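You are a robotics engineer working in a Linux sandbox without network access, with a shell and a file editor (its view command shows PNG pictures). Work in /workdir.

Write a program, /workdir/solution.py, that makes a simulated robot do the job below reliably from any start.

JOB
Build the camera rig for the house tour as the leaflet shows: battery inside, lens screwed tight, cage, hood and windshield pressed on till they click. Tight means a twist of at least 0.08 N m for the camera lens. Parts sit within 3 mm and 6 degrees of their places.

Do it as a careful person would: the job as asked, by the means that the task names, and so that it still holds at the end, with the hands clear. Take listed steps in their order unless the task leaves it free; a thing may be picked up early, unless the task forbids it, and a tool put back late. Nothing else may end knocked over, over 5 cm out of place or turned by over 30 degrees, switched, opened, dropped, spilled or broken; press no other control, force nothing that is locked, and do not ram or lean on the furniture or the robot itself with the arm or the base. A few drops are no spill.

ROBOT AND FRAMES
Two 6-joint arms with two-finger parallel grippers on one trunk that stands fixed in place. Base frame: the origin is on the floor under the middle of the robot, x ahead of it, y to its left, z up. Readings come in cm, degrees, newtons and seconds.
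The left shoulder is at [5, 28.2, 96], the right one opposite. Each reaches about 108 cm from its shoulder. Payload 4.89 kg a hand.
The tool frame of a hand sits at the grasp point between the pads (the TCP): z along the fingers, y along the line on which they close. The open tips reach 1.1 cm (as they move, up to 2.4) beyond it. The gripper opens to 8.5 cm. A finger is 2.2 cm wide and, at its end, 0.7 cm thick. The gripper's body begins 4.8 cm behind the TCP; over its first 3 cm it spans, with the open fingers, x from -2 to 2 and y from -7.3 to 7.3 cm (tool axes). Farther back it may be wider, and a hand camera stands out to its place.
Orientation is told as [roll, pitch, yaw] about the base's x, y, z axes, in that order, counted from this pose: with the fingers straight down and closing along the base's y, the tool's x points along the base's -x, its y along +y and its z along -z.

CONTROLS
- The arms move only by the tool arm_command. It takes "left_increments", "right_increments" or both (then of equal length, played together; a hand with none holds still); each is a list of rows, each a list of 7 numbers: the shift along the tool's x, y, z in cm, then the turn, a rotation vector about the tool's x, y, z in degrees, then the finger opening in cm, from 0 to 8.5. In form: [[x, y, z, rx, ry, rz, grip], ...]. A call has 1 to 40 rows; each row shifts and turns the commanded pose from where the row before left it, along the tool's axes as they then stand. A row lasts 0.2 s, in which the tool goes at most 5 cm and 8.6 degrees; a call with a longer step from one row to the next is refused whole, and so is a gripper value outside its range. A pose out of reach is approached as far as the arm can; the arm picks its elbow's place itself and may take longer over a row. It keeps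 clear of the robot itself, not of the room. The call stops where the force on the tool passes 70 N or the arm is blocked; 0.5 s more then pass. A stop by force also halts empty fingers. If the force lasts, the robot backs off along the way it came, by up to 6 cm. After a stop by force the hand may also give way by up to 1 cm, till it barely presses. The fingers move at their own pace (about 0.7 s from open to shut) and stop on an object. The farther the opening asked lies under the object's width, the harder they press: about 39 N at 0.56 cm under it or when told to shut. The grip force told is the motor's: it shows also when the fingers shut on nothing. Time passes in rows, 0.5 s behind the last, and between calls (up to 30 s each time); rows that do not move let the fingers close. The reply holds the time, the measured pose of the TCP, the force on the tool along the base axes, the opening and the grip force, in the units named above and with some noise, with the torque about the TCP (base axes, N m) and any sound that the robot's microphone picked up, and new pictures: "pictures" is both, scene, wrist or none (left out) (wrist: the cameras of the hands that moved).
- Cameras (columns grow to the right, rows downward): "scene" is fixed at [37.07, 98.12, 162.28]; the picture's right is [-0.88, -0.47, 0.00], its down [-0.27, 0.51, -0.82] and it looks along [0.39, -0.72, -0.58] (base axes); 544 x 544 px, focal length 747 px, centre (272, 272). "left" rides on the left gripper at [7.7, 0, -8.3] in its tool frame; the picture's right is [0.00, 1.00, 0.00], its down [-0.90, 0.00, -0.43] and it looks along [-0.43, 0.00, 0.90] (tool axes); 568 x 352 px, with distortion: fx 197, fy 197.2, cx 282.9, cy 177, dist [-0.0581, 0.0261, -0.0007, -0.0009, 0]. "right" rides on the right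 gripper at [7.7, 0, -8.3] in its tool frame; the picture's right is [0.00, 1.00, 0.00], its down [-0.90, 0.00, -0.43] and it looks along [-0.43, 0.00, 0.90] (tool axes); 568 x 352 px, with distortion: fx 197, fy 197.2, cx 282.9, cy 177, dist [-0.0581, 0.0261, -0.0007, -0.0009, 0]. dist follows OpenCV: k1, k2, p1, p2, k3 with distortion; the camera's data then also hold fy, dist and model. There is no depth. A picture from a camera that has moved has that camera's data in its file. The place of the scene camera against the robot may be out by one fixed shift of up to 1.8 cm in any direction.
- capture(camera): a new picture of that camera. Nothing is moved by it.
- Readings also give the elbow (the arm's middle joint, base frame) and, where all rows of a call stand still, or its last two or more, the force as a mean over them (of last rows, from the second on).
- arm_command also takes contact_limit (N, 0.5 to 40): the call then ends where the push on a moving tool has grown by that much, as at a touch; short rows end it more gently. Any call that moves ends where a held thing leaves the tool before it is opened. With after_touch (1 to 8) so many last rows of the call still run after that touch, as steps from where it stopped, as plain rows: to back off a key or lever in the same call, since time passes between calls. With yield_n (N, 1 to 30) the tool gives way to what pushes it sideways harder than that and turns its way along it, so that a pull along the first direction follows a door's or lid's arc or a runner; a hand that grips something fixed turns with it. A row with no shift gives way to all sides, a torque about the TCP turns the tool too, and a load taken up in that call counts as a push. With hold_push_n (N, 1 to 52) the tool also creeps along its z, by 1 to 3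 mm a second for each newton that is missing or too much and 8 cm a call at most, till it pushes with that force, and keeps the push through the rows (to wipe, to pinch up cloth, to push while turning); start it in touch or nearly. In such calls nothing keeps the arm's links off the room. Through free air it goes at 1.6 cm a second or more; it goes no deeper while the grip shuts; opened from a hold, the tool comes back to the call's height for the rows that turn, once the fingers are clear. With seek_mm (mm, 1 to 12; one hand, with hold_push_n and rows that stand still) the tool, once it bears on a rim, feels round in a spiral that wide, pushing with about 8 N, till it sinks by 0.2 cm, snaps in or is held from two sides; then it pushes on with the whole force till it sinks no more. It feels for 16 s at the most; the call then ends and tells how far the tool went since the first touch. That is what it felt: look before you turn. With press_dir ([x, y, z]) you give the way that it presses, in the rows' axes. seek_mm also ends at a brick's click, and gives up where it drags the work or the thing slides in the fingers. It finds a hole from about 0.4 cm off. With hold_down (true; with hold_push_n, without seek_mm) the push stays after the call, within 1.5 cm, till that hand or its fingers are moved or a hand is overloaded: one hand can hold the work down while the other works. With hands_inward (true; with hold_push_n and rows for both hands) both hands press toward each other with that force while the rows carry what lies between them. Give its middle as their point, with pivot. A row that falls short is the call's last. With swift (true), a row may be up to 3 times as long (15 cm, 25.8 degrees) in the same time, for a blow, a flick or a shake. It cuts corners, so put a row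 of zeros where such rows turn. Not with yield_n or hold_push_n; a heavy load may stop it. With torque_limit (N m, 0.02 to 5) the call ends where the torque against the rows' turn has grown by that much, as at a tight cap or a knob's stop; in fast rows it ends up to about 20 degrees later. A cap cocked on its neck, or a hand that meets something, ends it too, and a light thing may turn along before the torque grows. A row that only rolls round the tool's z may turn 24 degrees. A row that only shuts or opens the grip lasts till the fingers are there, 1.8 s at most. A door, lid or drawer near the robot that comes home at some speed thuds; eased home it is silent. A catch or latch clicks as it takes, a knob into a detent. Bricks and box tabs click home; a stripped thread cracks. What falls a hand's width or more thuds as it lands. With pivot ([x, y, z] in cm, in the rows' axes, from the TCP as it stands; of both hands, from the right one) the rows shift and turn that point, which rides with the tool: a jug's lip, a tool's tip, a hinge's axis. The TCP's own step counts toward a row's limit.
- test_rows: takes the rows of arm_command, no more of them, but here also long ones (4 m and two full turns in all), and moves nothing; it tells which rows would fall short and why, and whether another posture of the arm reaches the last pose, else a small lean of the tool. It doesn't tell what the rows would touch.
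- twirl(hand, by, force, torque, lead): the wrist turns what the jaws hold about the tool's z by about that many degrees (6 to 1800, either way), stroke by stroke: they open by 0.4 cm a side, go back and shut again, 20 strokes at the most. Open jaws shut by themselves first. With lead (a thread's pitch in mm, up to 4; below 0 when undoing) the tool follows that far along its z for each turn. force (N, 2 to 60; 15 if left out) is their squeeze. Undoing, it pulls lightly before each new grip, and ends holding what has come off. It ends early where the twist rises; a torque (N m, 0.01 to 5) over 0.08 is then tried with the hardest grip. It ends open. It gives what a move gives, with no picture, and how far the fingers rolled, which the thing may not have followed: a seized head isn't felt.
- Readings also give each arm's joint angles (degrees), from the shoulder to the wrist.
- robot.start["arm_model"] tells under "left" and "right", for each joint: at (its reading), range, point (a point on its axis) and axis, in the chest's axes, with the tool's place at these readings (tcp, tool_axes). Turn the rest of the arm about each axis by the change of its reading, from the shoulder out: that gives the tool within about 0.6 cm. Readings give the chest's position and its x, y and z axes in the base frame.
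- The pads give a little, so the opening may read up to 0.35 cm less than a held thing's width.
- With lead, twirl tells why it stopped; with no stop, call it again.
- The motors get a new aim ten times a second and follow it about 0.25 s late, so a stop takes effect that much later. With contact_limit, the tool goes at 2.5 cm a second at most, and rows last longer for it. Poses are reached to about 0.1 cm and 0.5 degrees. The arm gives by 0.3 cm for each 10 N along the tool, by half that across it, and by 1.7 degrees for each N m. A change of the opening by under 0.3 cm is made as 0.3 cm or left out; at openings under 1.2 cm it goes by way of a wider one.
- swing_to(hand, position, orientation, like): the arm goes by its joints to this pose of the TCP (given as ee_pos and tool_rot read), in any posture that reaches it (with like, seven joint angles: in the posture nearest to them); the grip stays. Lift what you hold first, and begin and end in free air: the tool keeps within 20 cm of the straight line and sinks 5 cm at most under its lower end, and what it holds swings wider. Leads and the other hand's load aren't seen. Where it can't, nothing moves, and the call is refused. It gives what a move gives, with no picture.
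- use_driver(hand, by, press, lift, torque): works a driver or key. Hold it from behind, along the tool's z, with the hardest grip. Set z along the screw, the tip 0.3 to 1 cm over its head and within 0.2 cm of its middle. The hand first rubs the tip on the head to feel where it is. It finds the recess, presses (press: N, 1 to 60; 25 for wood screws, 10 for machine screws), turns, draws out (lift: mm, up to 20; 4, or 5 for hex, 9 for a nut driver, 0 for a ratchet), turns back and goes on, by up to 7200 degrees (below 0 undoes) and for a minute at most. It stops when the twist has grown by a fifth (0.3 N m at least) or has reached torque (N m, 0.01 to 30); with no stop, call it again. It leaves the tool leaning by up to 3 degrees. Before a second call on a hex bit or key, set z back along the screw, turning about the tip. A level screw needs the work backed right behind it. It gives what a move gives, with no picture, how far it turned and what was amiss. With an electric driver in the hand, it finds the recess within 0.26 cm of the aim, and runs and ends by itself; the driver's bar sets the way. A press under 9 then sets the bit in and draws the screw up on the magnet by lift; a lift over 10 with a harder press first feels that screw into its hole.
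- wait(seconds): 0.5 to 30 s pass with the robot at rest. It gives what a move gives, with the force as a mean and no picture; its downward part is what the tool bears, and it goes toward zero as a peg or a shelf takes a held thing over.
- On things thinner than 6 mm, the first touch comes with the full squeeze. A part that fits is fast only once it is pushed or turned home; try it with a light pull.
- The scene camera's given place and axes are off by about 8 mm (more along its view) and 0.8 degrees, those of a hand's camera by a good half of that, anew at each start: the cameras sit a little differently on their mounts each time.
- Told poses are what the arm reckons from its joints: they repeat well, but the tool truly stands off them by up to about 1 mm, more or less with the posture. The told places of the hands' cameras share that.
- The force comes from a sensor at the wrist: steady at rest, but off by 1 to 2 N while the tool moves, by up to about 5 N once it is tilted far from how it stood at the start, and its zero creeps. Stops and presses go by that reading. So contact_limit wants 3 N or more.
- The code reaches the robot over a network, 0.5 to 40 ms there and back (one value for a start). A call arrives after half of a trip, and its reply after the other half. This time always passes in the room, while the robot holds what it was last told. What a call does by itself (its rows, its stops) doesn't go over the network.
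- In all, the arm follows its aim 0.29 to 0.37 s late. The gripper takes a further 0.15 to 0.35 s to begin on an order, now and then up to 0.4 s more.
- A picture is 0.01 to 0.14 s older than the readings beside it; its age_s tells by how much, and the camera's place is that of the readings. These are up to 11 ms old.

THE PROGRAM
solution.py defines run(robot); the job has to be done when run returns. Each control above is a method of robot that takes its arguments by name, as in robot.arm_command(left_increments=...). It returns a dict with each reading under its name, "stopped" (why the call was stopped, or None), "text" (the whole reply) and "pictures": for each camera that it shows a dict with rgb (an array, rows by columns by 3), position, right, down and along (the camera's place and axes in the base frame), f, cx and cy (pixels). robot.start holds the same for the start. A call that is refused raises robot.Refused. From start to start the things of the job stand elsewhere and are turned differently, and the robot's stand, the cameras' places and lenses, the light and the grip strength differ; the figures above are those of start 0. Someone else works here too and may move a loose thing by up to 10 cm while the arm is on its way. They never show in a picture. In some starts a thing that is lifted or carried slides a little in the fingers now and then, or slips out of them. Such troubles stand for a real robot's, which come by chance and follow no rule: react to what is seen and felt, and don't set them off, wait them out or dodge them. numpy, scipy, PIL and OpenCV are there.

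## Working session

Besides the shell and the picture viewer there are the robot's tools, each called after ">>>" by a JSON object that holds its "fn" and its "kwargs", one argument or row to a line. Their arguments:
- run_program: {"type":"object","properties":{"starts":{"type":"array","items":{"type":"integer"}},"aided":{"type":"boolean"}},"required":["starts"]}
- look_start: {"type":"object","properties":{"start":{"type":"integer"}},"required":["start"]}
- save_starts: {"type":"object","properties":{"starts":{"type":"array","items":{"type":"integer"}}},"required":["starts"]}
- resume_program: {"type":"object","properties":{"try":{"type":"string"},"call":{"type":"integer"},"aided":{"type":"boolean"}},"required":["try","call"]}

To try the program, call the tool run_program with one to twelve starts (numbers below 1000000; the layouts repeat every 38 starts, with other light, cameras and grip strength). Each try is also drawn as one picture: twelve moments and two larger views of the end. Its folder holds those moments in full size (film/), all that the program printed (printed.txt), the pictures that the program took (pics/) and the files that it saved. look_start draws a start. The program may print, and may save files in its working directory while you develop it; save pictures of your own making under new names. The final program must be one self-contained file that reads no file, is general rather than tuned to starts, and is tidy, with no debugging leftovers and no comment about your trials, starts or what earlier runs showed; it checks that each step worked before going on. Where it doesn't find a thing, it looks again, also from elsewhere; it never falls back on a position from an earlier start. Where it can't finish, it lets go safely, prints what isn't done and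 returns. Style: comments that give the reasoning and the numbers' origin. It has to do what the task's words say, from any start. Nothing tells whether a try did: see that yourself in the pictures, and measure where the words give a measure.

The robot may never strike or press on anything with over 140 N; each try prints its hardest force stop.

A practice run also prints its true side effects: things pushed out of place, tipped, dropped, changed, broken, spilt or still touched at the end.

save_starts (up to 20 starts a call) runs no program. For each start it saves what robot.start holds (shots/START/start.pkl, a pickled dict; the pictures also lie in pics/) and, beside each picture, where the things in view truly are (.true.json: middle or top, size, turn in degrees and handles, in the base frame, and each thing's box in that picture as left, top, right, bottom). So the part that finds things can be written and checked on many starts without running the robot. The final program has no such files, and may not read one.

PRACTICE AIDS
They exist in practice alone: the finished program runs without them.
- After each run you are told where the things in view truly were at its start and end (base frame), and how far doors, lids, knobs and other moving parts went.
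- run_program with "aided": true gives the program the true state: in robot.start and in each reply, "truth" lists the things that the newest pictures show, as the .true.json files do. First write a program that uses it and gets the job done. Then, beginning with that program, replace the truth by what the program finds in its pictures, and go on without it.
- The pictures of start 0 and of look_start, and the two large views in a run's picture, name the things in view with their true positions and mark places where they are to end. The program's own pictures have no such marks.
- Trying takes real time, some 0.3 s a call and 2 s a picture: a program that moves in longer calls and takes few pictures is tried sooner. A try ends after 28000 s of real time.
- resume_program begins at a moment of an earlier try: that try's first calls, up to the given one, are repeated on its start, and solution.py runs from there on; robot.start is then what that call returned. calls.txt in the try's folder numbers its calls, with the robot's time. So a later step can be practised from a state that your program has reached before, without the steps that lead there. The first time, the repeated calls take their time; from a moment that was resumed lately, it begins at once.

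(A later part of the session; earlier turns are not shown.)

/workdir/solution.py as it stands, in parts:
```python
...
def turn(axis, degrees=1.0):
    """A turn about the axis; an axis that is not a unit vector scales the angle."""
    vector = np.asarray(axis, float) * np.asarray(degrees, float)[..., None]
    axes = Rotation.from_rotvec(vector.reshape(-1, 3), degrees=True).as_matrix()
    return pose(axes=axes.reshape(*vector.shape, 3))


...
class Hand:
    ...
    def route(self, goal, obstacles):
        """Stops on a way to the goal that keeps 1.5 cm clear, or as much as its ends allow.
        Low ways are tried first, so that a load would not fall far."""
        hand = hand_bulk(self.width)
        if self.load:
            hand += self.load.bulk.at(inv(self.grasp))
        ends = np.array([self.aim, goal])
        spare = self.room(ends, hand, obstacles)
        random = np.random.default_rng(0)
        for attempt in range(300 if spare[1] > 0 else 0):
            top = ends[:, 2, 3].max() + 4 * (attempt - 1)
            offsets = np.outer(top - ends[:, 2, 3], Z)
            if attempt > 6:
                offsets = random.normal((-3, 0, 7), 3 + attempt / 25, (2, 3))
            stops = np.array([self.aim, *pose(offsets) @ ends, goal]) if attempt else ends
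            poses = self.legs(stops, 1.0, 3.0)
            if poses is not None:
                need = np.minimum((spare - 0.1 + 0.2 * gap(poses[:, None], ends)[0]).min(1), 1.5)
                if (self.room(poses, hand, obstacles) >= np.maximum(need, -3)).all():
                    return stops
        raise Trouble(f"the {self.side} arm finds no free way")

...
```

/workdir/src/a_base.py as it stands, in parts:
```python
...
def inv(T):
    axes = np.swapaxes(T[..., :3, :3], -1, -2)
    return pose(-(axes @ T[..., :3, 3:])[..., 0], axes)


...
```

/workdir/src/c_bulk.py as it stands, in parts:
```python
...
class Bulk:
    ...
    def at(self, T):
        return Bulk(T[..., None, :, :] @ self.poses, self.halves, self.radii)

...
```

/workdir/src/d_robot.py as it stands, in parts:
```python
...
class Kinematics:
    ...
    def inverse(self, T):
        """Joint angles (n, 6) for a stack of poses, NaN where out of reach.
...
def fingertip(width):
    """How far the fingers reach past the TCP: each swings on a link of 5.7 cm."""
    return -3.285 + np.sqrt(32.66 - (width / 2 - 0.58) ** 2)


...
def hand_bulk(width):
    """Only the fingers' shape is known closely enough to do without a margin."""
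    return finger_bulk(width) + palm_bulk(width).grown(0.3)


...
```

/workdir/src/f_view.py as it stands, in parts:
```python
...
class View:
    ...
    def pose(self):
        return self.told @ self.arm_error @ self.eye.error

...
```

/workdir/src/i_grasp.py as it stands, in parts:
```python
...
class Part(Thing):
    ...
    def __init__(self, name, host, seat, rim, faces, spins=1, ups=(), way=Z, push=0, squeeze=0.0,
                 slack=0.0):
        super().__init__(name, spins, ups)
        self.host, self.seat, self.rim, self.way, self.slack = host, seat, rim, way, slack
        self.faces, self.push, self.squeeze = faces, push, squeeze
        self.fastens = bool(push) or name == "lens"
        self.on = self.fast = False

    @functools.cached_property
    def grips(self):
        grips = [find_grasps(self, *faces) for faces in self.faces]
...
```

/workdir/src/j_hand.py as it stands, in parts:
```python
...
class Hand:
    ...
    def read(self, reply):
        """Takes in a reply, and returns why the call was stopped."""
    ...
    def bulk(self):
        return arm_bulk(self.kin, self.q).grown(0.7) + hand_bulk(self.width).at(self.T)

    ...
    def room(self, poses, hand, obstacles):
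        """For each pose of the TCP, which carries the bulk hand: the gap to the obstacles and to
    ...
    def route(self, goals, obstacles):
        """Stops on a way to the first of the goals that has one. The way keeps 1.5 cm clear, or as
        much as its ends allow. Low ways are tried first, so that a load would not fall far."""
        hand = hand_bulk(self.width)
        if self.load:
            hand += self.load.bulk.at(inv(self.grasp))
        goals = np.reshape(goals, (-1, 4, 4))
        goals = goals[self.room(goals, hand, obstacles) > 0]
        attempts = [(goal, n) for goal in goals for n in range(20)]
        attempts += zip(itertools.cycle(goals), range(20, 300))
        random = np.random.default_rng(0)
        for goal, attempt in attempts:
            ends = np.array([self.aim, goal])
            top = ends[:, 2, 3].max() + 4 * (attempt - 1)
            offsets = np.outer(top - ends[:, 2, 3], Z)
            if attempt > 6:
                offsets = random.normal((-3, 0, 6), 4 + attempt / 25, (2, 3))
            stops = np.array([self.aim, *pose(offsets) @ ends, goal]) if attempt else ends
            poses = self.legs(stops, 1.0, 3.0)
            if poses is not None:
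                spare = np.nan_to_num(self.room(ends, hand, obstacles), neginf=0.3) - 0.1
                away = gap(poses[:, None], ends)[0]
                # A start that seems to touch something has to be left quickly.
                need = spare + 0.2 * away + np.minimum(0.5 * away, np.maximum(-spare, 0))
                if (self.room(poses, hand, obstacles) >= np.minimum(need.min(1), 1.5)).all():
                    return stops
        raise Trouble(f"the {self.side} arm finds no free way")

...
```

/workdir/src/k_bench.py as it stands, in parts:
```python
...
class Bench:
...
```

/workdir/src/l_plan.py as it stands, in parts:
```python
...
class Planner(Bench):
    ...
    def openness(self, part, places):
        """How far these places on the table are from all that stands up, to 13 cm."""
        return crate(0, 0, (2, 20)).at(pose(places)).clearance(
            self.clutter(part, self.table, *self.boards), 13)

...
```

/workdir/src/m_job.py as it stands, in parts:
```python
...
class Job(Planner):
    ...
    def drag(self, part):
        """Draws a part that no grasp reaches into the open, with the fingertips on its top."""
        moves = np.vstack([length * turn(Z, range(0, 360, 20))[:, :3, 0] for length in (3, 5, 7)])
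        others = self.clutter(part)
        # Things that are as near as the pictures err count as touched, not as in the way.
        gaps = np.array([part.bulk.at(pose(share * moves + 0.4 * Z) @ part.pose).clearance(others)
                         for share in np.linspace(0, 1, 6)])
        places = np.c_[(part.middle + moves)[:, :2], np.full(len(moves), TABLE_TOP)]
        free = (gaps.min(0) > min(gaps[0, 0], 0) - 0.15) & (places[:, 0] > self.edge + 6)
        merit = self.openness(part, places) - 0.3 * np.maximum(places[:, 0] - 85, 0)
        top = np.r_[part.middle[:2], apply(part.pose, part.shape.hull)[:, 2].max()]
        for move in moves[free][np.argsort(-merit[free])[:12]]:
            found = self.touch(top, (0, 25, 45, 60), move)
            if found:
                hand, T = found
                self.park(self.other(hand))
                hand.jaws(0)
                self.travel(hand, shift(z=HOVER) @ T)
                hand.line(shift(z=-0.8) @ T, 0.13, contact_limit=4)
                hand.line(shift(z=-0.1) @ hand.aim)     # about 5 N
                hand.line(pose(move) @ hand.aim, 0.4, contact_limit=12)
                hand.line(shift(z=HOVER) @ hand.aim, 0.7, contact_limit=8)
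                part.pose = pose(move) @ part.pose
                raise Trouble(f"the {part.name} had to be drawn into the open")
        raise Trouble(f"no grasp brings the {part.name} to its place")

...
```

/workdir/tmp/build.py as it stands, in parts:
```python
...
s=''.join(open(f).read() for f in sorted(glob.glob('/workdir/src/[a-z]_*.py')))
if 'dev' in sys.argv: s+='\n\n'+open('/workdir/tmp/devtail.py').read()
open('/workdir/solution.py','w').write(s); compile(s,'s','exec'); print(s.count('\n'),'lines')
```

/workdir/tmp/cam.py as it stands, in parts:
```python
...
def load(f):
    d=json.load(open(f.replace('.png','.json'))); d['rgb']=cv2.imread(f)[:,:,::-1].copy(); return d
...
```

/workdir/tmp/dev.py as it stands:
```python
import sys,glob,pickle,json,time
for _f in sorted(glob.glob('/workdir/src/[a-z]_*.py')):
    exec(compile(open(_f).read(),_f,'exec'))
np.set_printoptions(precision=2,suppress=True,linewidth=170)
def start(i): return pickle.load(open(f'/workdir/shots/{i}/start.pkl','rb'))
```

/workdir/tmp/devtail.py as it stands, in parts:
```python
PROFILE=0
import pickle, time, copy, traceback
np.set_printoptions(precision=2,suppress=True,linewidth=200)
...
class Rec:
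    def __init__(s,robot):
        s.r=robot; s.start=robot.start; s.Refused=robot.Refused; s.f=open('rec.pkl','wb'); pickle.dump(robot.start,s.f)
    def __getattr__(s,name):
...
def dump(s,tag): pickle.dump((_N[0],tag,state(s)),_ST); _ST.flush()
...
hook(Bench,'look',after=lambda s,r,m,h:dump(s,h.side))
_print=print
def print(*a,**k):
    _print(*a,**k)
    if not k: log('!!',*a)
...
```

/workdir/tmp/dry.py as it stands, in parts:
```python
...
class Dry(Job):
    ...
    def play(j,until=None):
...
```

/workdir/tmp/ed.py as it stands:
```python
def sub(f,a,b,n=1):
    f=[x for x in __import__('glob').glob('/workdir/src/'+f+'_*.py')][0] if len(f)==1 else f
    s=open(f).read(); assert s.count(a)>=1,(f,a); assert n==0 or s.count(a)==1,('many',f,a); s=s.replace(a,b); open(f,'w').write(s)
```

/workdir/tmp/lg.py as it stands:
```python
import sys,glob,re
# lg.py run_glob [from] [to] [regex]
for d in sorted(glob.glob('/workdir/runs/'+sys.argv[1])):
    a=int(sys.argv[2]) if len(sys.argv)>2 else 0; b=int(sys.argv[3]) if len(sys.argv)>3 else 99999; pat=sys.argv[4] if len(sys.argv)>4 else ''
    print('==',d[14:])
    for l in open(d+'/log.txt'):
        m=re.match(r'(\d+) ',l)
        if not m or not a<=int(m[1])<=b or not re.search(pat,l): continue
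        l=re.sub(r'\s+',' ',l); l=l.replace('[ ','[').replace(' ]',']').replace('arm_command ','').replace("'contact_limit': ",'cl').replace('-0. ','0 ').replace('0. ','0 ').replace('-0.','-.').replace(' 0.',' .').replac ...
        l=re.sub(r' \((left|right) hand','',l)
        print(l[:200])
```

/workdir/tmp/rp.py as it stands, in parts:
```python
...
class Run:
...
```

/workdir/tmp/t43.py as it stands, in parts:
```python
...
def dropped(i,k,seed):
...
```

```bash
cd /workdir && cat > tmp/e1.py <<'E'
exec(open('/workdir/tmp/ed.py').read())
sub('m','''        merit = self.openness(part, places) - 0.3 * np.maximum(places[:, 0] - 85, 0)
''','''        merit = self.openness(part, places) - 0.3 * np.maximum(places[:, 0] - 85, 0)
        for place in part.dragged_from:
            merit += np.minimum(np.linalg.norm((places - place)[:, :2], axis=1), 8)
''')
sub('m','''                part.pose = pose(move) @ part.pose
''','''                part.dragged_from.append(part.middle)
                part.pose = pose(move) @ part.pose
''')
sub('i','''        self.on = self.fast = False

''','''        self.on = self.fast = False
        self.dragged_from = []

''')
sub('/workdir/tmp/devtail.py','PROFILE=0','PROFILE=0\nRESUME=None')
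sub('/workdir/tmp/devtail.py','''_print=print
''','''if RESUME:
    def _loadall(f):
        out=[]; f=open(f,'rb')
        while True:
            try: out.append(pickle.load(f))
            except EOFError: return out
    _D='/workdir/runs/'+RESUME[0]
    def _init(s,robot,f=Bench.__init__):
        rec=_loadall(_D+'/rec.pkl'); now=robot.start; robot.start=rec[0]; f(s,robot)
        st=[x for x in _loadall(_D+'/states.pkl') if x[0]<=RESUME[1]][-1][2]
        named={t.name:t for t in [s.table,s.leaflet,*s.boards,*s.parts]}
        for k,t in named.items(): t.pose,t.on,t.fast=st.get(k,(None,0,0))
        for h in s.hands:
            h.eye.error,h.eye.gain,l,h.grasp,h.opening=st[h.side][:5]; h.load=None; h.read(now); h.aim=h.T
            if l and not h.empty: h.load=named[l]; h.read(now)
            elif l: named[l].pose=None
        s.surveys=1
    Bench.__init__=_init
_print=print
''')
sub('/workdir/tmp/devtail.py',"s.f=open('rec.pkl','wb'); pickle.dump(robot.start,s.f)","s.f=open('rec.pkl','wb'); pickle.dump(pickle.load(open('/workdir/runs/'+RESUME[0]+'/rec.pkl','rb')) if RESUME else robot.start,s.f)")
E
python tmp/e1.py; cat tmp/build.py; sed -n 322,330p runs/032_start5/calls.txt | cut -c1-150; cd tmp; cat > t45.py <<'E'
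from t43 import *
for i,k,seed in ((6,7,1),(4,9,1)):
    J,P=dropped(i,k,seed)
    def route(s,goals,obs,f=Hand.route):
        try: return f(s,goals,obs)
        except Trouble:
            hand=hand_bulk(s.width)
            if s.load: hand+=s.load.bulk.at(inv(s.grasp))
            g=np.reshape(goals,(-1,4,4)); print(s.side,s.load and s.load.name,s.aim[:3,3],s.aim[:3,2],g[0,:3,3],g[0,:3,2],s.room(s.aim[None],hand,obs),s.room(g,hand,obs),s.q,s.kin.inverse(g[0]),[l.name for l in traceback.extract_stack()[-5:-1]])
            for t in J.scene:
                r=s.room(np.array([s.aim,g[0]]),hand,t.bulk.at(t.pose))
                if r.min()<1.5 and t is not s.load: print('  ',t.name,r)
            raise
    old=Hand.route; Hand.route=route; J.play(J.parts[k+1] if k<9 else None); print(J.log); Hand.route=old
E
python t45.py
```

```text
import sys,glob
s=''.join(open(f).read() for f in sorted(glob.glob('/workdir/src/[a-z]_*.py')))
if 'dev' in sys.argv: s+='\n\n'+open('/workdir/tmp/devtail.py').read()
open('/workdir/solution.py','w').write(s); compile(s,'s','exec'); print(s.count('\n'),'lines')
322 812.0 s arm_command
323 813.9 s arm_command
324 817.6 s arm_command
325 820.3 s arm_command
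326 823.0 s arm_command
327 825.3 s arm_command
328 826.2 s arm_command
329 827.0 s arm_command
330 827.1 s capture
right None [ 56.6  -23.87 108.97] [ 0. -0. -1.] [79.9  -3.26 79.46] [-0.5   0.5  -0.71] [2.] [0.48] [ 5.32  4.35 93.26 97.6  90.1   5.32] [[  8.64  77.1   18.46  64.89  55.29 -46.15]] ['advance', 'drag', 'travel', 'travel']
   cage [2.   0.48]
['TROUBLE filter: the right arm finds no free way']
right windshield [ 93.5  -11.41  80.37] [-0.01  0.26 -0.97] [79.47  7.15 99.98] [ 0.97 -0.26  0.  ] [2.] [1.17] [ 7.03 75.25 19.5  95.77 75.04  3.93] [[ 37.56  70.24  51.1  211.34 142.57   0.  ]] ['advance', 'mount', 'travel', 'travel']
   table [2.   1.17]
   leaflet [2.   1.17]
   left board [2.   1.17]
   right board [2.   1.17]
   tripod [2.   1.17]
   battery [2.   1.17]
   cage [2.   1.17]
   camera [2.   1.17]
   lens [2.   1.17]
   hood [2.   1.17]
   light [2.   1.17]
   filter [2.   1.17]
   microphone [2.   1.17]
['DRAG[ 4. -6.  0.]', 'TROUBLE windshield: the right arm finds no free way']
```

```bash
cd /workdir && cat > tmp/e1.py <<'E'
exec(open('/workdir/tmp/ed.py').read())
sub('j','''            top = ends[:, 2, 3].max() + 4 * (attempt - 1)
            offsets = np.outer(top - ends[:, 2, 3], Z)
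            if attempt > 6:
                offsets = random.normal((-3, 0, 6), 4 + attempt / 25, (2, 3))
            stops = np.array([self.aim, *pose(offsets) @ ends, goal]) if attempt else ends
''','''            vias = pose(np.outer(ends[:, 2, 3].max() + 4 * (attempt - 1) - ends[:, 2, 3], Z)) @ ends
            if attempt > 6:     # backed off along the fingers, rolled and shifted at random
                vias = (pose(random.normal((0, 0, 3), 2 + attempt / 25, (2, 3))) @ ends
                        @ pose(np.outer(random.uniform(-10, 0, 2), Z))
                        @ turn(Z, random.normal(0, attempt / 6, 2)))
            stops = np.array([self.aim, *vias, goal]) if attempt else ends
''')
sub('j','''                if (self.room(poses, hand, obstacles) >= np.minimum(need.min(1), 1.5)).all():
''','''                need = np.minimum(need.min(1), 1.5 if attempt < 150 else 0.8)
                if (self.room(poses, hand, obstacles) >= need).all():
''')
sub('/workdir/tmp/build.py',"open('/workdir/solution.py'","if len(sys.argv)>2: s=s.replace('RESUME=None','RESUME=(%r,%s)'%(sys.argv[2],sys.argv[3]))\nopen('/workdir/solution.py'")
E
python tmp/e1.py; cd tmp; python t45.py; cd ..; python tmp/build.py dev 032_start5 325
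```

```text
['DRAG[ 2. -3.  0.]', 'DRAG[7. 0. 0.]', 'fil@90^1.1']
['DRAG[ 4. -6.  0.]', 'win@90']
2453 lines/workdir/src/j_hand.py:133: UserWarning: Gimbal lock detected. Setting third angle to zero since it is not possible to uniquely determine all angles.
  stopped = self.read(self.robot.arm_command(**increments, **options))
```

>>> {"fn": "resume_program", "kwargs": {
  "try": "032_start5",
  "call": 325
}}

```text
start 5: the program ran to its end; ended at 1397 s after 271 calls; force stops 0; side effects: none; picture: runs/033_start5/film.png
truly, at the start (base frame, cm): tripod grip middle [78.5, -5.3, 79.0], turned -6.0 degrees; battery pack middle [76.0, 19.0, 77.9], turned 15.0 degrees; video camera middle [65.3, 11.0, 76.3], turned 56.0 degrees; video light middle [96.4, -44.0, 77.2], turned 105.0 degrees; light filter middle [73.9, -43.0, 77.4], turned -90.0 degrees; microphone middle [75.5, -34.9, 78.8], turned -66.0 degrees; camera cage middle [92.7, 21.3, 77.4], turned 113.0 degrees; camera lens middle [95.0, -29.6, 75.9], turned -38.0 degrees; lens hood middle [66.4, -31.1, 75.0], turned -57.0 degrees; foam windshield middle [88.4, -18.8, 75.7], turned 10.0 degrees; parts board middle [81.0, -35.5, 75.2], turned -90.0 degrees; parts board middle [81.0, 21.5, 75.0], turned -90.0 degrees
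truly, at the end (base frame, cm): tripod grip middle [78.9, -0.7, 79.0], turned -91.0 degrees; video camera middle [76.6, -0.6, 89.0], turned -91.0 degrees; video light middle [76.5, -7.6, 89.4], turned -91.0 degrees; light filter middle [70.6, -35.7, 74.9], turned 33.0 degrees; microphone middle [80.1, -34.4, 75.9], turned -86.0 degrees; camera cage middle [76.8, -0.7, 85.4], turned -91.0 degrees; camera lens middle [73.7, -0.6, 89.6], turned 89.0 degrees; lens hood middle [71.8, -0.6, 89.6], turned -91.0 degrees; foam windshield middle [88.4, -18.8, 75.7], turned 10.0 degrees; parts board middle [81.0, -35.5, 75.2], turned -90.0 degrees
Looking again, since the fingers did not close on the filter as they should.
Looking again, since the fingers did not close on the filter as they should.
Looking again, since the filter has slipped out of the right hand.
Looking again, since the filter has slipped out of the right hand.
Giving up, since the fingers did not close on the filter as they should.
Not done: filter, microphone, windshield
calls 271 965s cpu 99s
```

```bash
cd /workdir && python tmp/lg.py '033_start5' 0 9999 '!!|plan|>|closed|confirm|find|load'; cat > tmp/t41.py <<'E'
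exec(open('/workdir/tmp/rp.py').read())
R=Run('033_start5')
for n in range(1,len(R.rec)):
    name,k,c=R.rec[n]
    if name!='capture' and c['right_ee_pos'][2]<79.5: print(n,{a:(len(b),round(b[-1][6],2)) if 'incr' in a else b for a,b in k.items()},c['right_width'],c['right_gripper_force'],c['right_ee_pos'],'tip %.2f'%(c['right_ee_pos'][2]-fingertip(c['right_width'])),c['right_contact_force'],(c['stopped'] or '')[:40])
E
python tmp/t41.py
```

```text
== 033_start5
41 find filter .64 [70.78 -35.55 74.85] [-.04 1. -.] 
41 find microphone .81 [80.1 -34.45 75.93] [-.07 1. -.] 
41 plan filter right w4.6 lean 2 final 646s 
44 confirm [0 .03 .04 .19 .22 .96] .81 
48 > r {cl3.5} [.2, .0, 1.1] [row 10] 
52 !! Looking again, since the fingers did not close on the filter as they should. 
93 plan filter right w4.6 lean 3 final 721s 
96 confirm [-.01 .02 .1 -.22 .33 1.04] .82 
100 > r {cl3.5} [.2, -.2, 1.4] [row 11] 
104 !! Looking again, since the fingers did not close on the filter as they should. 
147 plan filter right w4.6 lean 1 final 796s 
150 confirm [-.03 .01 .11 -.16 .26 -.02] .82 
154 > r {cl3.5} [.2, .0, 1.4] [row 13] 
156 closed filter 4.4 
158 !! Looking again, since the filter has slipped out of the right hand. 
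203 find filter .64 [70.62 -35.53 74.93] [-.02 1. .] 
203 plan filter right w4.6 lean 1 final 873s 
206 confirm [-.04 .02 .18 .03 .5 .43] .83 
210 > r {cl3.5} [.5, .0, 1.3] [row 12] 
212 closed filter 4.4 
214 !! Looking again, since the filter has slipped out of the right hand. 
259 find filter .68 [70.56 -35.65 74.91] [-.02 1. -.] 
259 plan filter right w4.6 lean 1 final 950s 
262 confirm [-.02 .05 .08 .65 .22 .15] .82 
266 > r {cl3.5} [.1, -.1, 1.5] [row 12] 
270 !! Giving up, since the fingers did not close on the filter as they should. 
271 !! Not done: filter, microphone, windshield 
271 !! calls 271 965s cpu 99s 
46 {'right_increments': (10, 6.0), 'contact_limit': 6} 6.0 0.2 [71.46, -36.28, 78.05] tip 76.16 [0.6, -0.1, 0.5] 
47 {'right_increments': (4, 6.0), 'contact_limit': 6} 6.0 0.1 [71.43, -36.33, 77.45] tip 75.56 [0.5, 0.2, 0.4] 
48 {'right_increments': (12, 6.0), 'contact_limit': 3.5} 6.0 0.1 [71.47, -36.34, 76.73] tip 74.84 [0.2, 0.0, 1.1] stopped in row 10 (right hand): the forc
49 {'right_increments': (1, 6.0)} 6.0 0.1 [71.43, -36.31, 76.97] tip 75.08 [0.5, 0.2, 0.5] 
50 {'right_increments': (1, 4.35)} 4.44 1.0 [71.44, -36.3, 77.15] tip 74.96 [0.5, 0.3, 3.9] 
51 {'right_increments': (1, 6.0)} 6.04 0.1 [71.38, -36.29, 76.98] tip 75.10 [0.4, 0.4, 0.2] 
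98 {'right_increments': (10, 6.0), 'contact_limit': 6} 6.04 0.1 [71.43, -36.3, 78.12] tip 76.24 [0.6, 0.0, 0.5] 
99 {'right_increments': (3, 6.0), 'contact_limit': 6} 6.04 0.3 [71.44, -36.28, 77.43] tip 75.55 [0.8, -0.2, 0.4] 
100 {'right_increments': (13, 6.0), 'contact_limit': 3.5} 6.04 0.0 [71.43, -36.29, 76.76] tip 74.88 [0.2, -0.2, 1.4] stopped in row 11 (right hand): the forc
101 {'right_increments': (1, 6.0)} 6.04 0.1 [71.43, -36.28, 77.0] tip 75.12 [0.4, -0.1, 0.4] 
102 {'right_increments': (1, 4.35)} 4.36 0.6 [71.47, -36.26, 77.17] tip 74.97 [1.1, 0.6, 3.5] 
103 {'right_increments': (1, 6.0)} 6.04 0.1 [71.42, -36.35, 77.04] tip 75.16 [0.8, 0.3, 0.4] 
152 {'right_increments': (10, 6.0), 'contact_limit': 6} 6.04 0.0 [71.37, -36.38, 78.08] tip 76.20 [0.9, -0.1, 0.8] 
153 {'right_increments': (3, 6.0), 'contact_limit': 6} 6.04 0.1 [71.39, -36.36, 77.49] tip 75.61 [0.9, -0.2, 0.7] 
154 {'right_increments': (13, 6.0), 'contact_limit': 3.5} 6.04 0.1 [71.4, -36.38, 76.7] tip 74.82 [0.2, 0.0, 1.4] stopped in row 13 (right hand): the forc
155 {'right_increments': (1, 6.0)} 6.04 0.1 [71.39, -36.37, 76.92] tip 75.04 [0.7, -0.1, 0.3] 
156 {'right_increments': (1, 4.35)} 4.4 2.3 [71.45, -36.36, 77.18] tip 74.98 [1.0, 0.4, 5.2] 
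208 {'right_increments': (10, 6.0), 'contact_limit': 6} 6.04 0.0 [71.39, -36.52, 78.11] tip 76.23 [0.8, 0.2, 0.6] 
209 {'right_increments': (4, 6.0), 'contact_limit': 6} 6.04 0.0 [71.4, -36.5, 77.46] tip 75.58 [0.6, 0.0, 0.4] 
210 {'right_increments': (13, 6.0), 'contact_limit': 3.5} 6.04 0.1 [71.34, -36.47, 76.71] tip 74.83 [0.5, 0.0, 1.3] stopped in row 12 (right hand): the forc
211 {'right_increments': (1, 6.0)} 6.04 0.2 [71.33, -36.47, 76.95] tip 75.07 [0.5, 0.3, 0.2] 
212 {'right_increments': (1, 4.35)} 4.4 1.7 [71.41, -36.45, 77.2] tip 75.00 [1.3, 0.6, 4.5] 
264 {'right_increments': (10, 6.0), 'contact_limit': 6} 6.0 0.0 [71.32, -36.51, 78.09] tip 76.20 [0.6, -0.3, 0.8] 
265 {'right_increments': (4, 6.0), 'contact_limit': 6} 6.0 0.0 [71.28, -36.52, 77.44] tip 75.55 [0.8, 0.0, 0.8] 
266 {'right_increments': (13, 6.0), 'contact_limit': 3.5} 6.0 0.0 [71.27, -36.5, 76.74] tip 74.85 [0.1, -0.1, 1.5] stopped in row 12 (right hand): the forc
267 {'right_increments': (1, 6.0)} 6.0 0.1 [71.25, -36.49, 77.0] tip 75.11 [0.6, -0.3, 0.4] 
268 {'right_increments': (1, 4.35)} 4.44 0.3 [71.28, -36.51, 77.19] tip 75.00 [0.2, -0.5, 4.6] 
269 {'right_increments': (1, 6.0)} 6.0 0.1 [71.27, -36.51, 77.22] tip 75.33 [0.8, -0.3, 0.4] 
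```

```bash
cd /workdir && wc -l src/*.py && cat src/a_base.py src/e_parts.py
```

```text
   100 src/a_base.py
   182 src/b_shape.py
    92 src/c_bulk.py
   137 src/d_robot.py
   135 src/e_parts.py
   171 src/f_view.py
   156 src/g_fit.py
   183 src/h_search.py
   130 src/i_grasp.py
   190 src/j_hand.py
   399 src/k_bench.py
   177 src/l_plan.py
   310 src/m_job.py
  2362 total
import functools
import itertools
import re

import cv2
import numpy as np
from scipy import ndimage
from scipy.spatial import ConvexHull
from scipy.spatial.transform import Rotation

# ----------------------------------------------------------------------------------------------
# Poses: 4 x 4 matrices or stacks of them, lengths in cm, angles in degrees
# ----------------------------------------------------------------------------------------------

X, Y, Z = np.eye(3)
FINGERS_DOWN = np.diag([-1.0, 1.0, -1.0])       # the tool's axes at roll = pitch = yaw = 0


def unit(v):
    v = np.asarray(v, float)
    return v / np.maximum(np.linalg.norm(v, axis=-1, keepdims=True), 1e-12)


def pose(place=(0, 0, 0), axes=np.eye(3)):
    """One pose, or a stack of them where places or axes are stacked."""
    T = np.zeros(np.broadcast_shapes(np.shape(place)[:-1], np.shape(axes)[:-2]) + (4, 4))
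    T[..., :3, :3], T[..., :3, 3], T[..., 3, 3] = axes, place, 1
    return T


def shift(x=0.0, y=0.0, z=0.0):
    return pose((x, y, z))


def turn(axis, degrees=1.0):
    """A turn about the axis; an axis that is not a unit vector scales the angle."""
    vector = np.asarray(axis, float) * np.asarray(degrees, float)[..., None]
    axes = Rotation.from_rotvec(vector.reshape(-1, 3), degrees=True).as_matrix()
    return pose(axes=axes.reshape(*vector.shape, 3))


def inv(T):
    axes = np.swapaxes(T[..., :3, :3], -1, -2)
    return pose(-(axes @ T[..., :3, 3:])[..., 0], axes)


def apply(T, points):
    """Points (n, 3) moved by one pose, or by each of a stack of poses."""
    points = np.asarray(points, float)
    if T.ndim == 2:
        return points @ T[:3, :3].T + T[:3, 3]
    return points @ np.swapaxes(T[..., :3, :3], -1, -2) + T[..., None, :3, 3]


def turn_vector(T):
    return Rotation.from_matrix(T[..., :3, :3]).as_rotvec(degrees=True)


def angle_between(a, b):
    return np.degrees(np.arccos(np.clip((unit(a) * unit(b)).sum(-1), -1, 1)))


def angle_about(axis, a, b):
    """The signed angle from a to b, seen along the unit axis."""
    flat = (a * b).sum(-1) - (a * axis).sum(-1) * (b * axis).sum(-1)
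    return np.degrees(np.arctan2((np.cross(a, b) * axis).sum(-1), flat))


def align(a, b):
    """The shortest turn that takes direction a to direction b."""
    return turn(unit(np.cross(a, b)), angle_between(a, b))


def frame(place, z, x):
    """The pose at place with this z axis, and its x axis as near to x as can be."""
    z = unit(z)
    y = unit(np.cross(z, x))
    return pose(place, np.stack(np.broadcast_arrays(np.cross(y, z), y, z), -1))


def squared(T):
    """Rid of the rounding errors that pile up in long chains of products."""
    return frame(T[:3, 3], T[:3, 2], T[:3, 0])


def blend(A, B, shares):
    between = pose(A[:3, 3] + np.multiply.outer(shares, B[:3, 3] - A[:3, 3]), A[:3, :3])
    return between @ turn(turn_vector(inv(A) @ B), shares)


def gap(A, B):
    """The distance and the angle between two poses."""
    D = inv(A) @ B
    cosine = (D[..., 0, 0] + D[..., 1, 1] + D[..., 2, 2] - 1) / 2
    return np.linalg.norm(D[..., :3, 3], axis=-1), np.degrees(np.arccos(np.clip(cosine, -1, 1)))


def wrap(degrees):
    return (degrees + 180) % 360 - 180



# ----------------------------------------------------------------------------------------------
# The things of the job. Sizes are measured from close pictures and with the gripper's jaws.
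# ----------------------------------------------------------------------------------------------

TABLE_TOP, BOARD_TOP = 74.0, 74.8


def tripod_solids():
    """The origin is on the table under the column; the single leg points back, along +y."""
    solids = walls((3.56, 2.96), (2.5, 1.9), (5.2, 10.0), BLACK)
    solids += [box(3.56, 2.96, (4.0, 5.2), BLACK),
               Turned([(0, 2.4), (2.4, 2.4), (2.4, 4.0), (0, 4.0)], BLACK)]
    leg = [(r, y, z) for r, width, heights in ((1.5, 2.24, (2.2, 3.83)), (9.23, 1.42, (0.4, 1.08)))
           for y in span(width) for z in heights]
    return solids + [Block(apply(turn(Z, a), leg), GREY) for a in (90, 210, 330)]


def cage_solids():
    """The origin is under the skirt; the round socket is at -x, the square shoe at +x."""
    return (walls((4.58, 3.98), (3.66, 3.06), (0, 2.85), RED)
            + walls((3.66, 3.06), (2.8, 2.2), (1.15, 2.85), RED)
            + walls((6.48, 3.98), (5.73, 3.33), (3.4, 4.57), RED)
            + walls((2.38, 2.38), (1.48, 1.48), (3.4, 4.97), METAL, (6.9, 0))
            + [box(16.4, 3.98, (2.85, 3.4), RED),
               Turned([(1.3, 3.4), (1.3, 5.18), (0.86, 5.18), (0.86, 3.4)], BLACK, (-6.7, 0))])


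def camera_solids():
    """The origin is on the back; the lens mount faces +z, the red button +y."""
    button = [(1.7 + 0.52 * np.cos(a), y, 1.58 + 0.52 * np.sin(a))
              for a in np.radians(np.arange(22.5, 360, 45)) for y in (2.7, 2.8)]
    return [box(5.6, 5.54, (0, 3.19), PALE), box(4.37, (-1.31, 2.36), (-0.02, 0), BLACK),
            Turned([(1.64, 3.19), (1.64, 3.2), (0, 3.2)], BLACK, (0, 0.57)),
            Turned([(1.19, 3.2), (1.19, 3.62), (0, 3.62)], METAL, (0, 0.57)),
            Turned([(0.82, 3.62), (0.82, 3.72), (0, 3.72)], GREEN, (0, 0.57)), Block(button, RED)]


def light_solids():
    """The origin is under the foot; the panel and the rails for the filter face -y."""
    solids = [box(1.38, 1.38, (0, 2.16), BLACK), box(5.38, (-1.0, 1.16), (2.16, 6.44), BLACK),
              box(4.75, (-1.7, -1.0), (2.16, 2.55), BLACK),
              box(4.75, (-1.7, -1.41), (2.55, 2.89), BLACK),
              box(4.0, (-1.02, -1.0), (2.86, 6.26), PANEL)]
    for side in (1, -1):
        solids += [box((side * 2.375, side * 2.69), (-1.7, -1.0), (2.16, 6.44), BLACK),
                   box((side * 2.04, side * 2.375), (-1.7, -1.41), (2.89, 6.44), BLACK)]
    return solids


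def ring(outer, inner, top, centre):
    return Turned([(outer, 0.8), (outer, top), (inner, top), (inner, 0.8)], BOARD, centre)


SOLIDS = {
    "table": [box(80, 125, (-3, 0), TABLE)],
    "left board": [box(25, 24, (0, 0.8), BOARD),
                   *walls((2.95, 3.55), (1.95, 2.55), (0.8, 2.0), BOARD, (-7, -7))],
    "right board": [box(25, 24, (0, 0.8), BOARD), ring(1.65, 0.85, 2.4, (6, -1)),
                    ring(0.65, 0, 2.0, (6, -8)),
                    *walls((2.5, 2.5), (1.5, 1.5), (0.8, 2.2), BOARD, (6, 7)),
                    *walls((1.4, 5.7), (0.4, 4.7), (0.8, 2.0), BOARD, (-7, -7.5))],
    "leaflet": [box((0.5, 19.5), 42, (0, 0.15), PAPER), box((14, 14.2), 26, (0, 24), PAPER),
                Block([(x + d, y, z) for y in span(42.1) for x, z in ((0, 0.1), (14.9, 26.6))
                       for d in (0, 0.15)], PAPER)],
    "tripod": tripod_solids(),
    "battery": [box(2.4, 1.8, (0, 6.2), BLUE)],
    "cage": cage_solids(),
    "camera": camera_solids(),
    "lens": [Turned([(0, 0.65), (1.22, 0.65), (1.22, 0), (1.61, 0), (1.66, 2.0)], BLACK),
             Turned([(1.66, 2.0), (1.66, 2.2)], METAL),
             Turned([(1.66, 2.2), (1.62, 2.36), (1.33, 2.36), (1.33, 3.0), (1.1, 3.0)], BLACK),
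             Turned([(1.1, 3.0), (0, 3.05)], GLASS)],
    "hood": [Turned([(1.45, 0), (1.81, 0), (1.81, 0.72), (2.04, 0.72), (2.04, 2.0), (1.68, 2.0),
                     (1.68, 0.8), (1.45, 0.8), (1.45, 0)], GREY)],
    "light": light_solids(),
    "filter": [Block([(side * x, y, z) for side in (1, -1) for y in span(0.28)
                      for x, z in ((2.3, 0), (2.3, 4.82), (1.91, 5.32))], ORANGE)],
    "microphone": [Turned([(0, 0), (0.77, 0), (0.77, 3.82)], BLACK),
                   Turned([(0, 3.82), (1.1, 3.82), (1.1, 4.25), (0.8, 4.25), (0.8, 7.85),
                           (0.6, 8.15), (0, 8.15)], METAL)],
    "windshield": [Turned([(0, 3.9), (0.85, 3.9), (0.85, 0), (1.4, 0), (1.69, 0.42), (1.69, 4.14),
                           (1.55, 4.79), (1.18, 5.39), (0, 5.7)], YELLOW)],
}
BULKS = {
    "table": crate(80, 125, (-74, 0)),
    "left board": crate(25, 24, (0, 0.8)) + crate(2.95, 3.55, (0, 2.0)).at(shift(-7, -7)),
    "right board": sum((crate(x, y, (0, top)).at(shift(*centre)) for x, y, top, centre in (
        (25, 24, 0.8, (0, 0)), (3.3, 3.3, 2.4, (6, -1)), (1.3, 1.3, 2.0, (6, -8)),
        (2.5, 2.5, 2.2, (6, 7)), (1.4, 5.7, 2.0, (-7, -7.5)))), NOTHING),
    "leaflet": crate((0, 9), 42, (0, 30.5)).at(turn(Y, 29.3)) + crate((8, 19.5), 42, (0, 14)),
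    "tripod": sum((crate(8.6, 2.24, 1.2).at(turn(Z, a) @ shift(5.0, 0, 2.0) @ turn(Y, 19.5))
                   for a in (90, 210, 330)), crate(3.56, 2.96, (4, 10)) + crate(4.8, 4.8, (0, 4))),
    "battery": crate(2.4, 1.8, (0, 6.2)),
    "cage": (crate(4.58, 3.98, (0, 2.85)) + crate(16.4, 3.98, (2.85, 3.4))
             + crate(6.48, 3.98, (3.4, 4.57)) + crate((5.71, 8.09), 2.38, (3.4, 4.97))
             + crate((-8.0, -5.4), 2.6, (3.4, 5.18))),
    "camera": (crate(5.6, 5.54, (0, 3.2)) + crate(2.4, (-0.63, 1.77), (3.2, 3.72))
               + crate((0.8, 2.6), (2.7, 2.9), (0.7, 2.5))),     # no finger may near the button
    "lens": drum(1.66, (0, 3.0)),
    "hood": drum(2.04, (0, 2.0)),
    "light": sum((crate(x, (-1.7, -1.0), z) for x, z in (
        (5.38, (2.16, 2.89)), ((2.04, 2.69), (2.16, 6.44)), ((-2.69, -2.04), (2.16, 6.44)))),
        crate(1.38, 1.38, (0, 2.16)) + crate(5.38, (-1.0, 1.16), (2.16, 6.44))),
    "filter": crate(4.6, 0.28, (0, 5.32)),
    "microphone": crate(1.6, 1.6, (0, 8.15)) + crate(2.2, 2.2, (3.82, 4.25)),
    "windshield": drum(1.69, (0, 5.7)),
}


class Thing:
    """Something on the table. spins: how many turns about its z leave it the same. ups: which of
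    its own directions may point up when it lies about; with none it only ever stands flat."""

    def __init__(self, name, spins=1, ups=(), yaws=range(0, 360, 15)):
        self.name, self.shape, self.bulk, self.ups = name, Shape(SOLIDS[name]), BULKS[name], ups
        self.symmetries = turn(Z, np.arange(0, 360, 360 / spins))
        self.stances = np.zeros((0, 4, 4))
        for up in ups or [Z]:
            for T in turn(Z, yaws) @ inv(frame((0, 0, 0), up, Y if up[0] else X)):
                if not (gap(T @ self.symmetries, self.stances[:, None])[1] < 1).any():
                    self.stances = np.r_[self.stances, [T]]
        self.pose = None
        self.views = []         # the pictures that show it where it is now

    @property
    def middle(self):
        return apply(self.pose, self.shape.middle)

    def like(self, T, other):
        """Of the poses that look just like T, the one that is nearest to the other."""
        if len(self.symmetries) > 2:
            return frame(T[:3, 3], T[:3, 2], align(other[:3, 2], T[:3, 2])[:3, :3] @ other[:3, 0])
        return (T @ self.symmetries)[gap(T @ self.symmetries, other)[1].argmin()]
```

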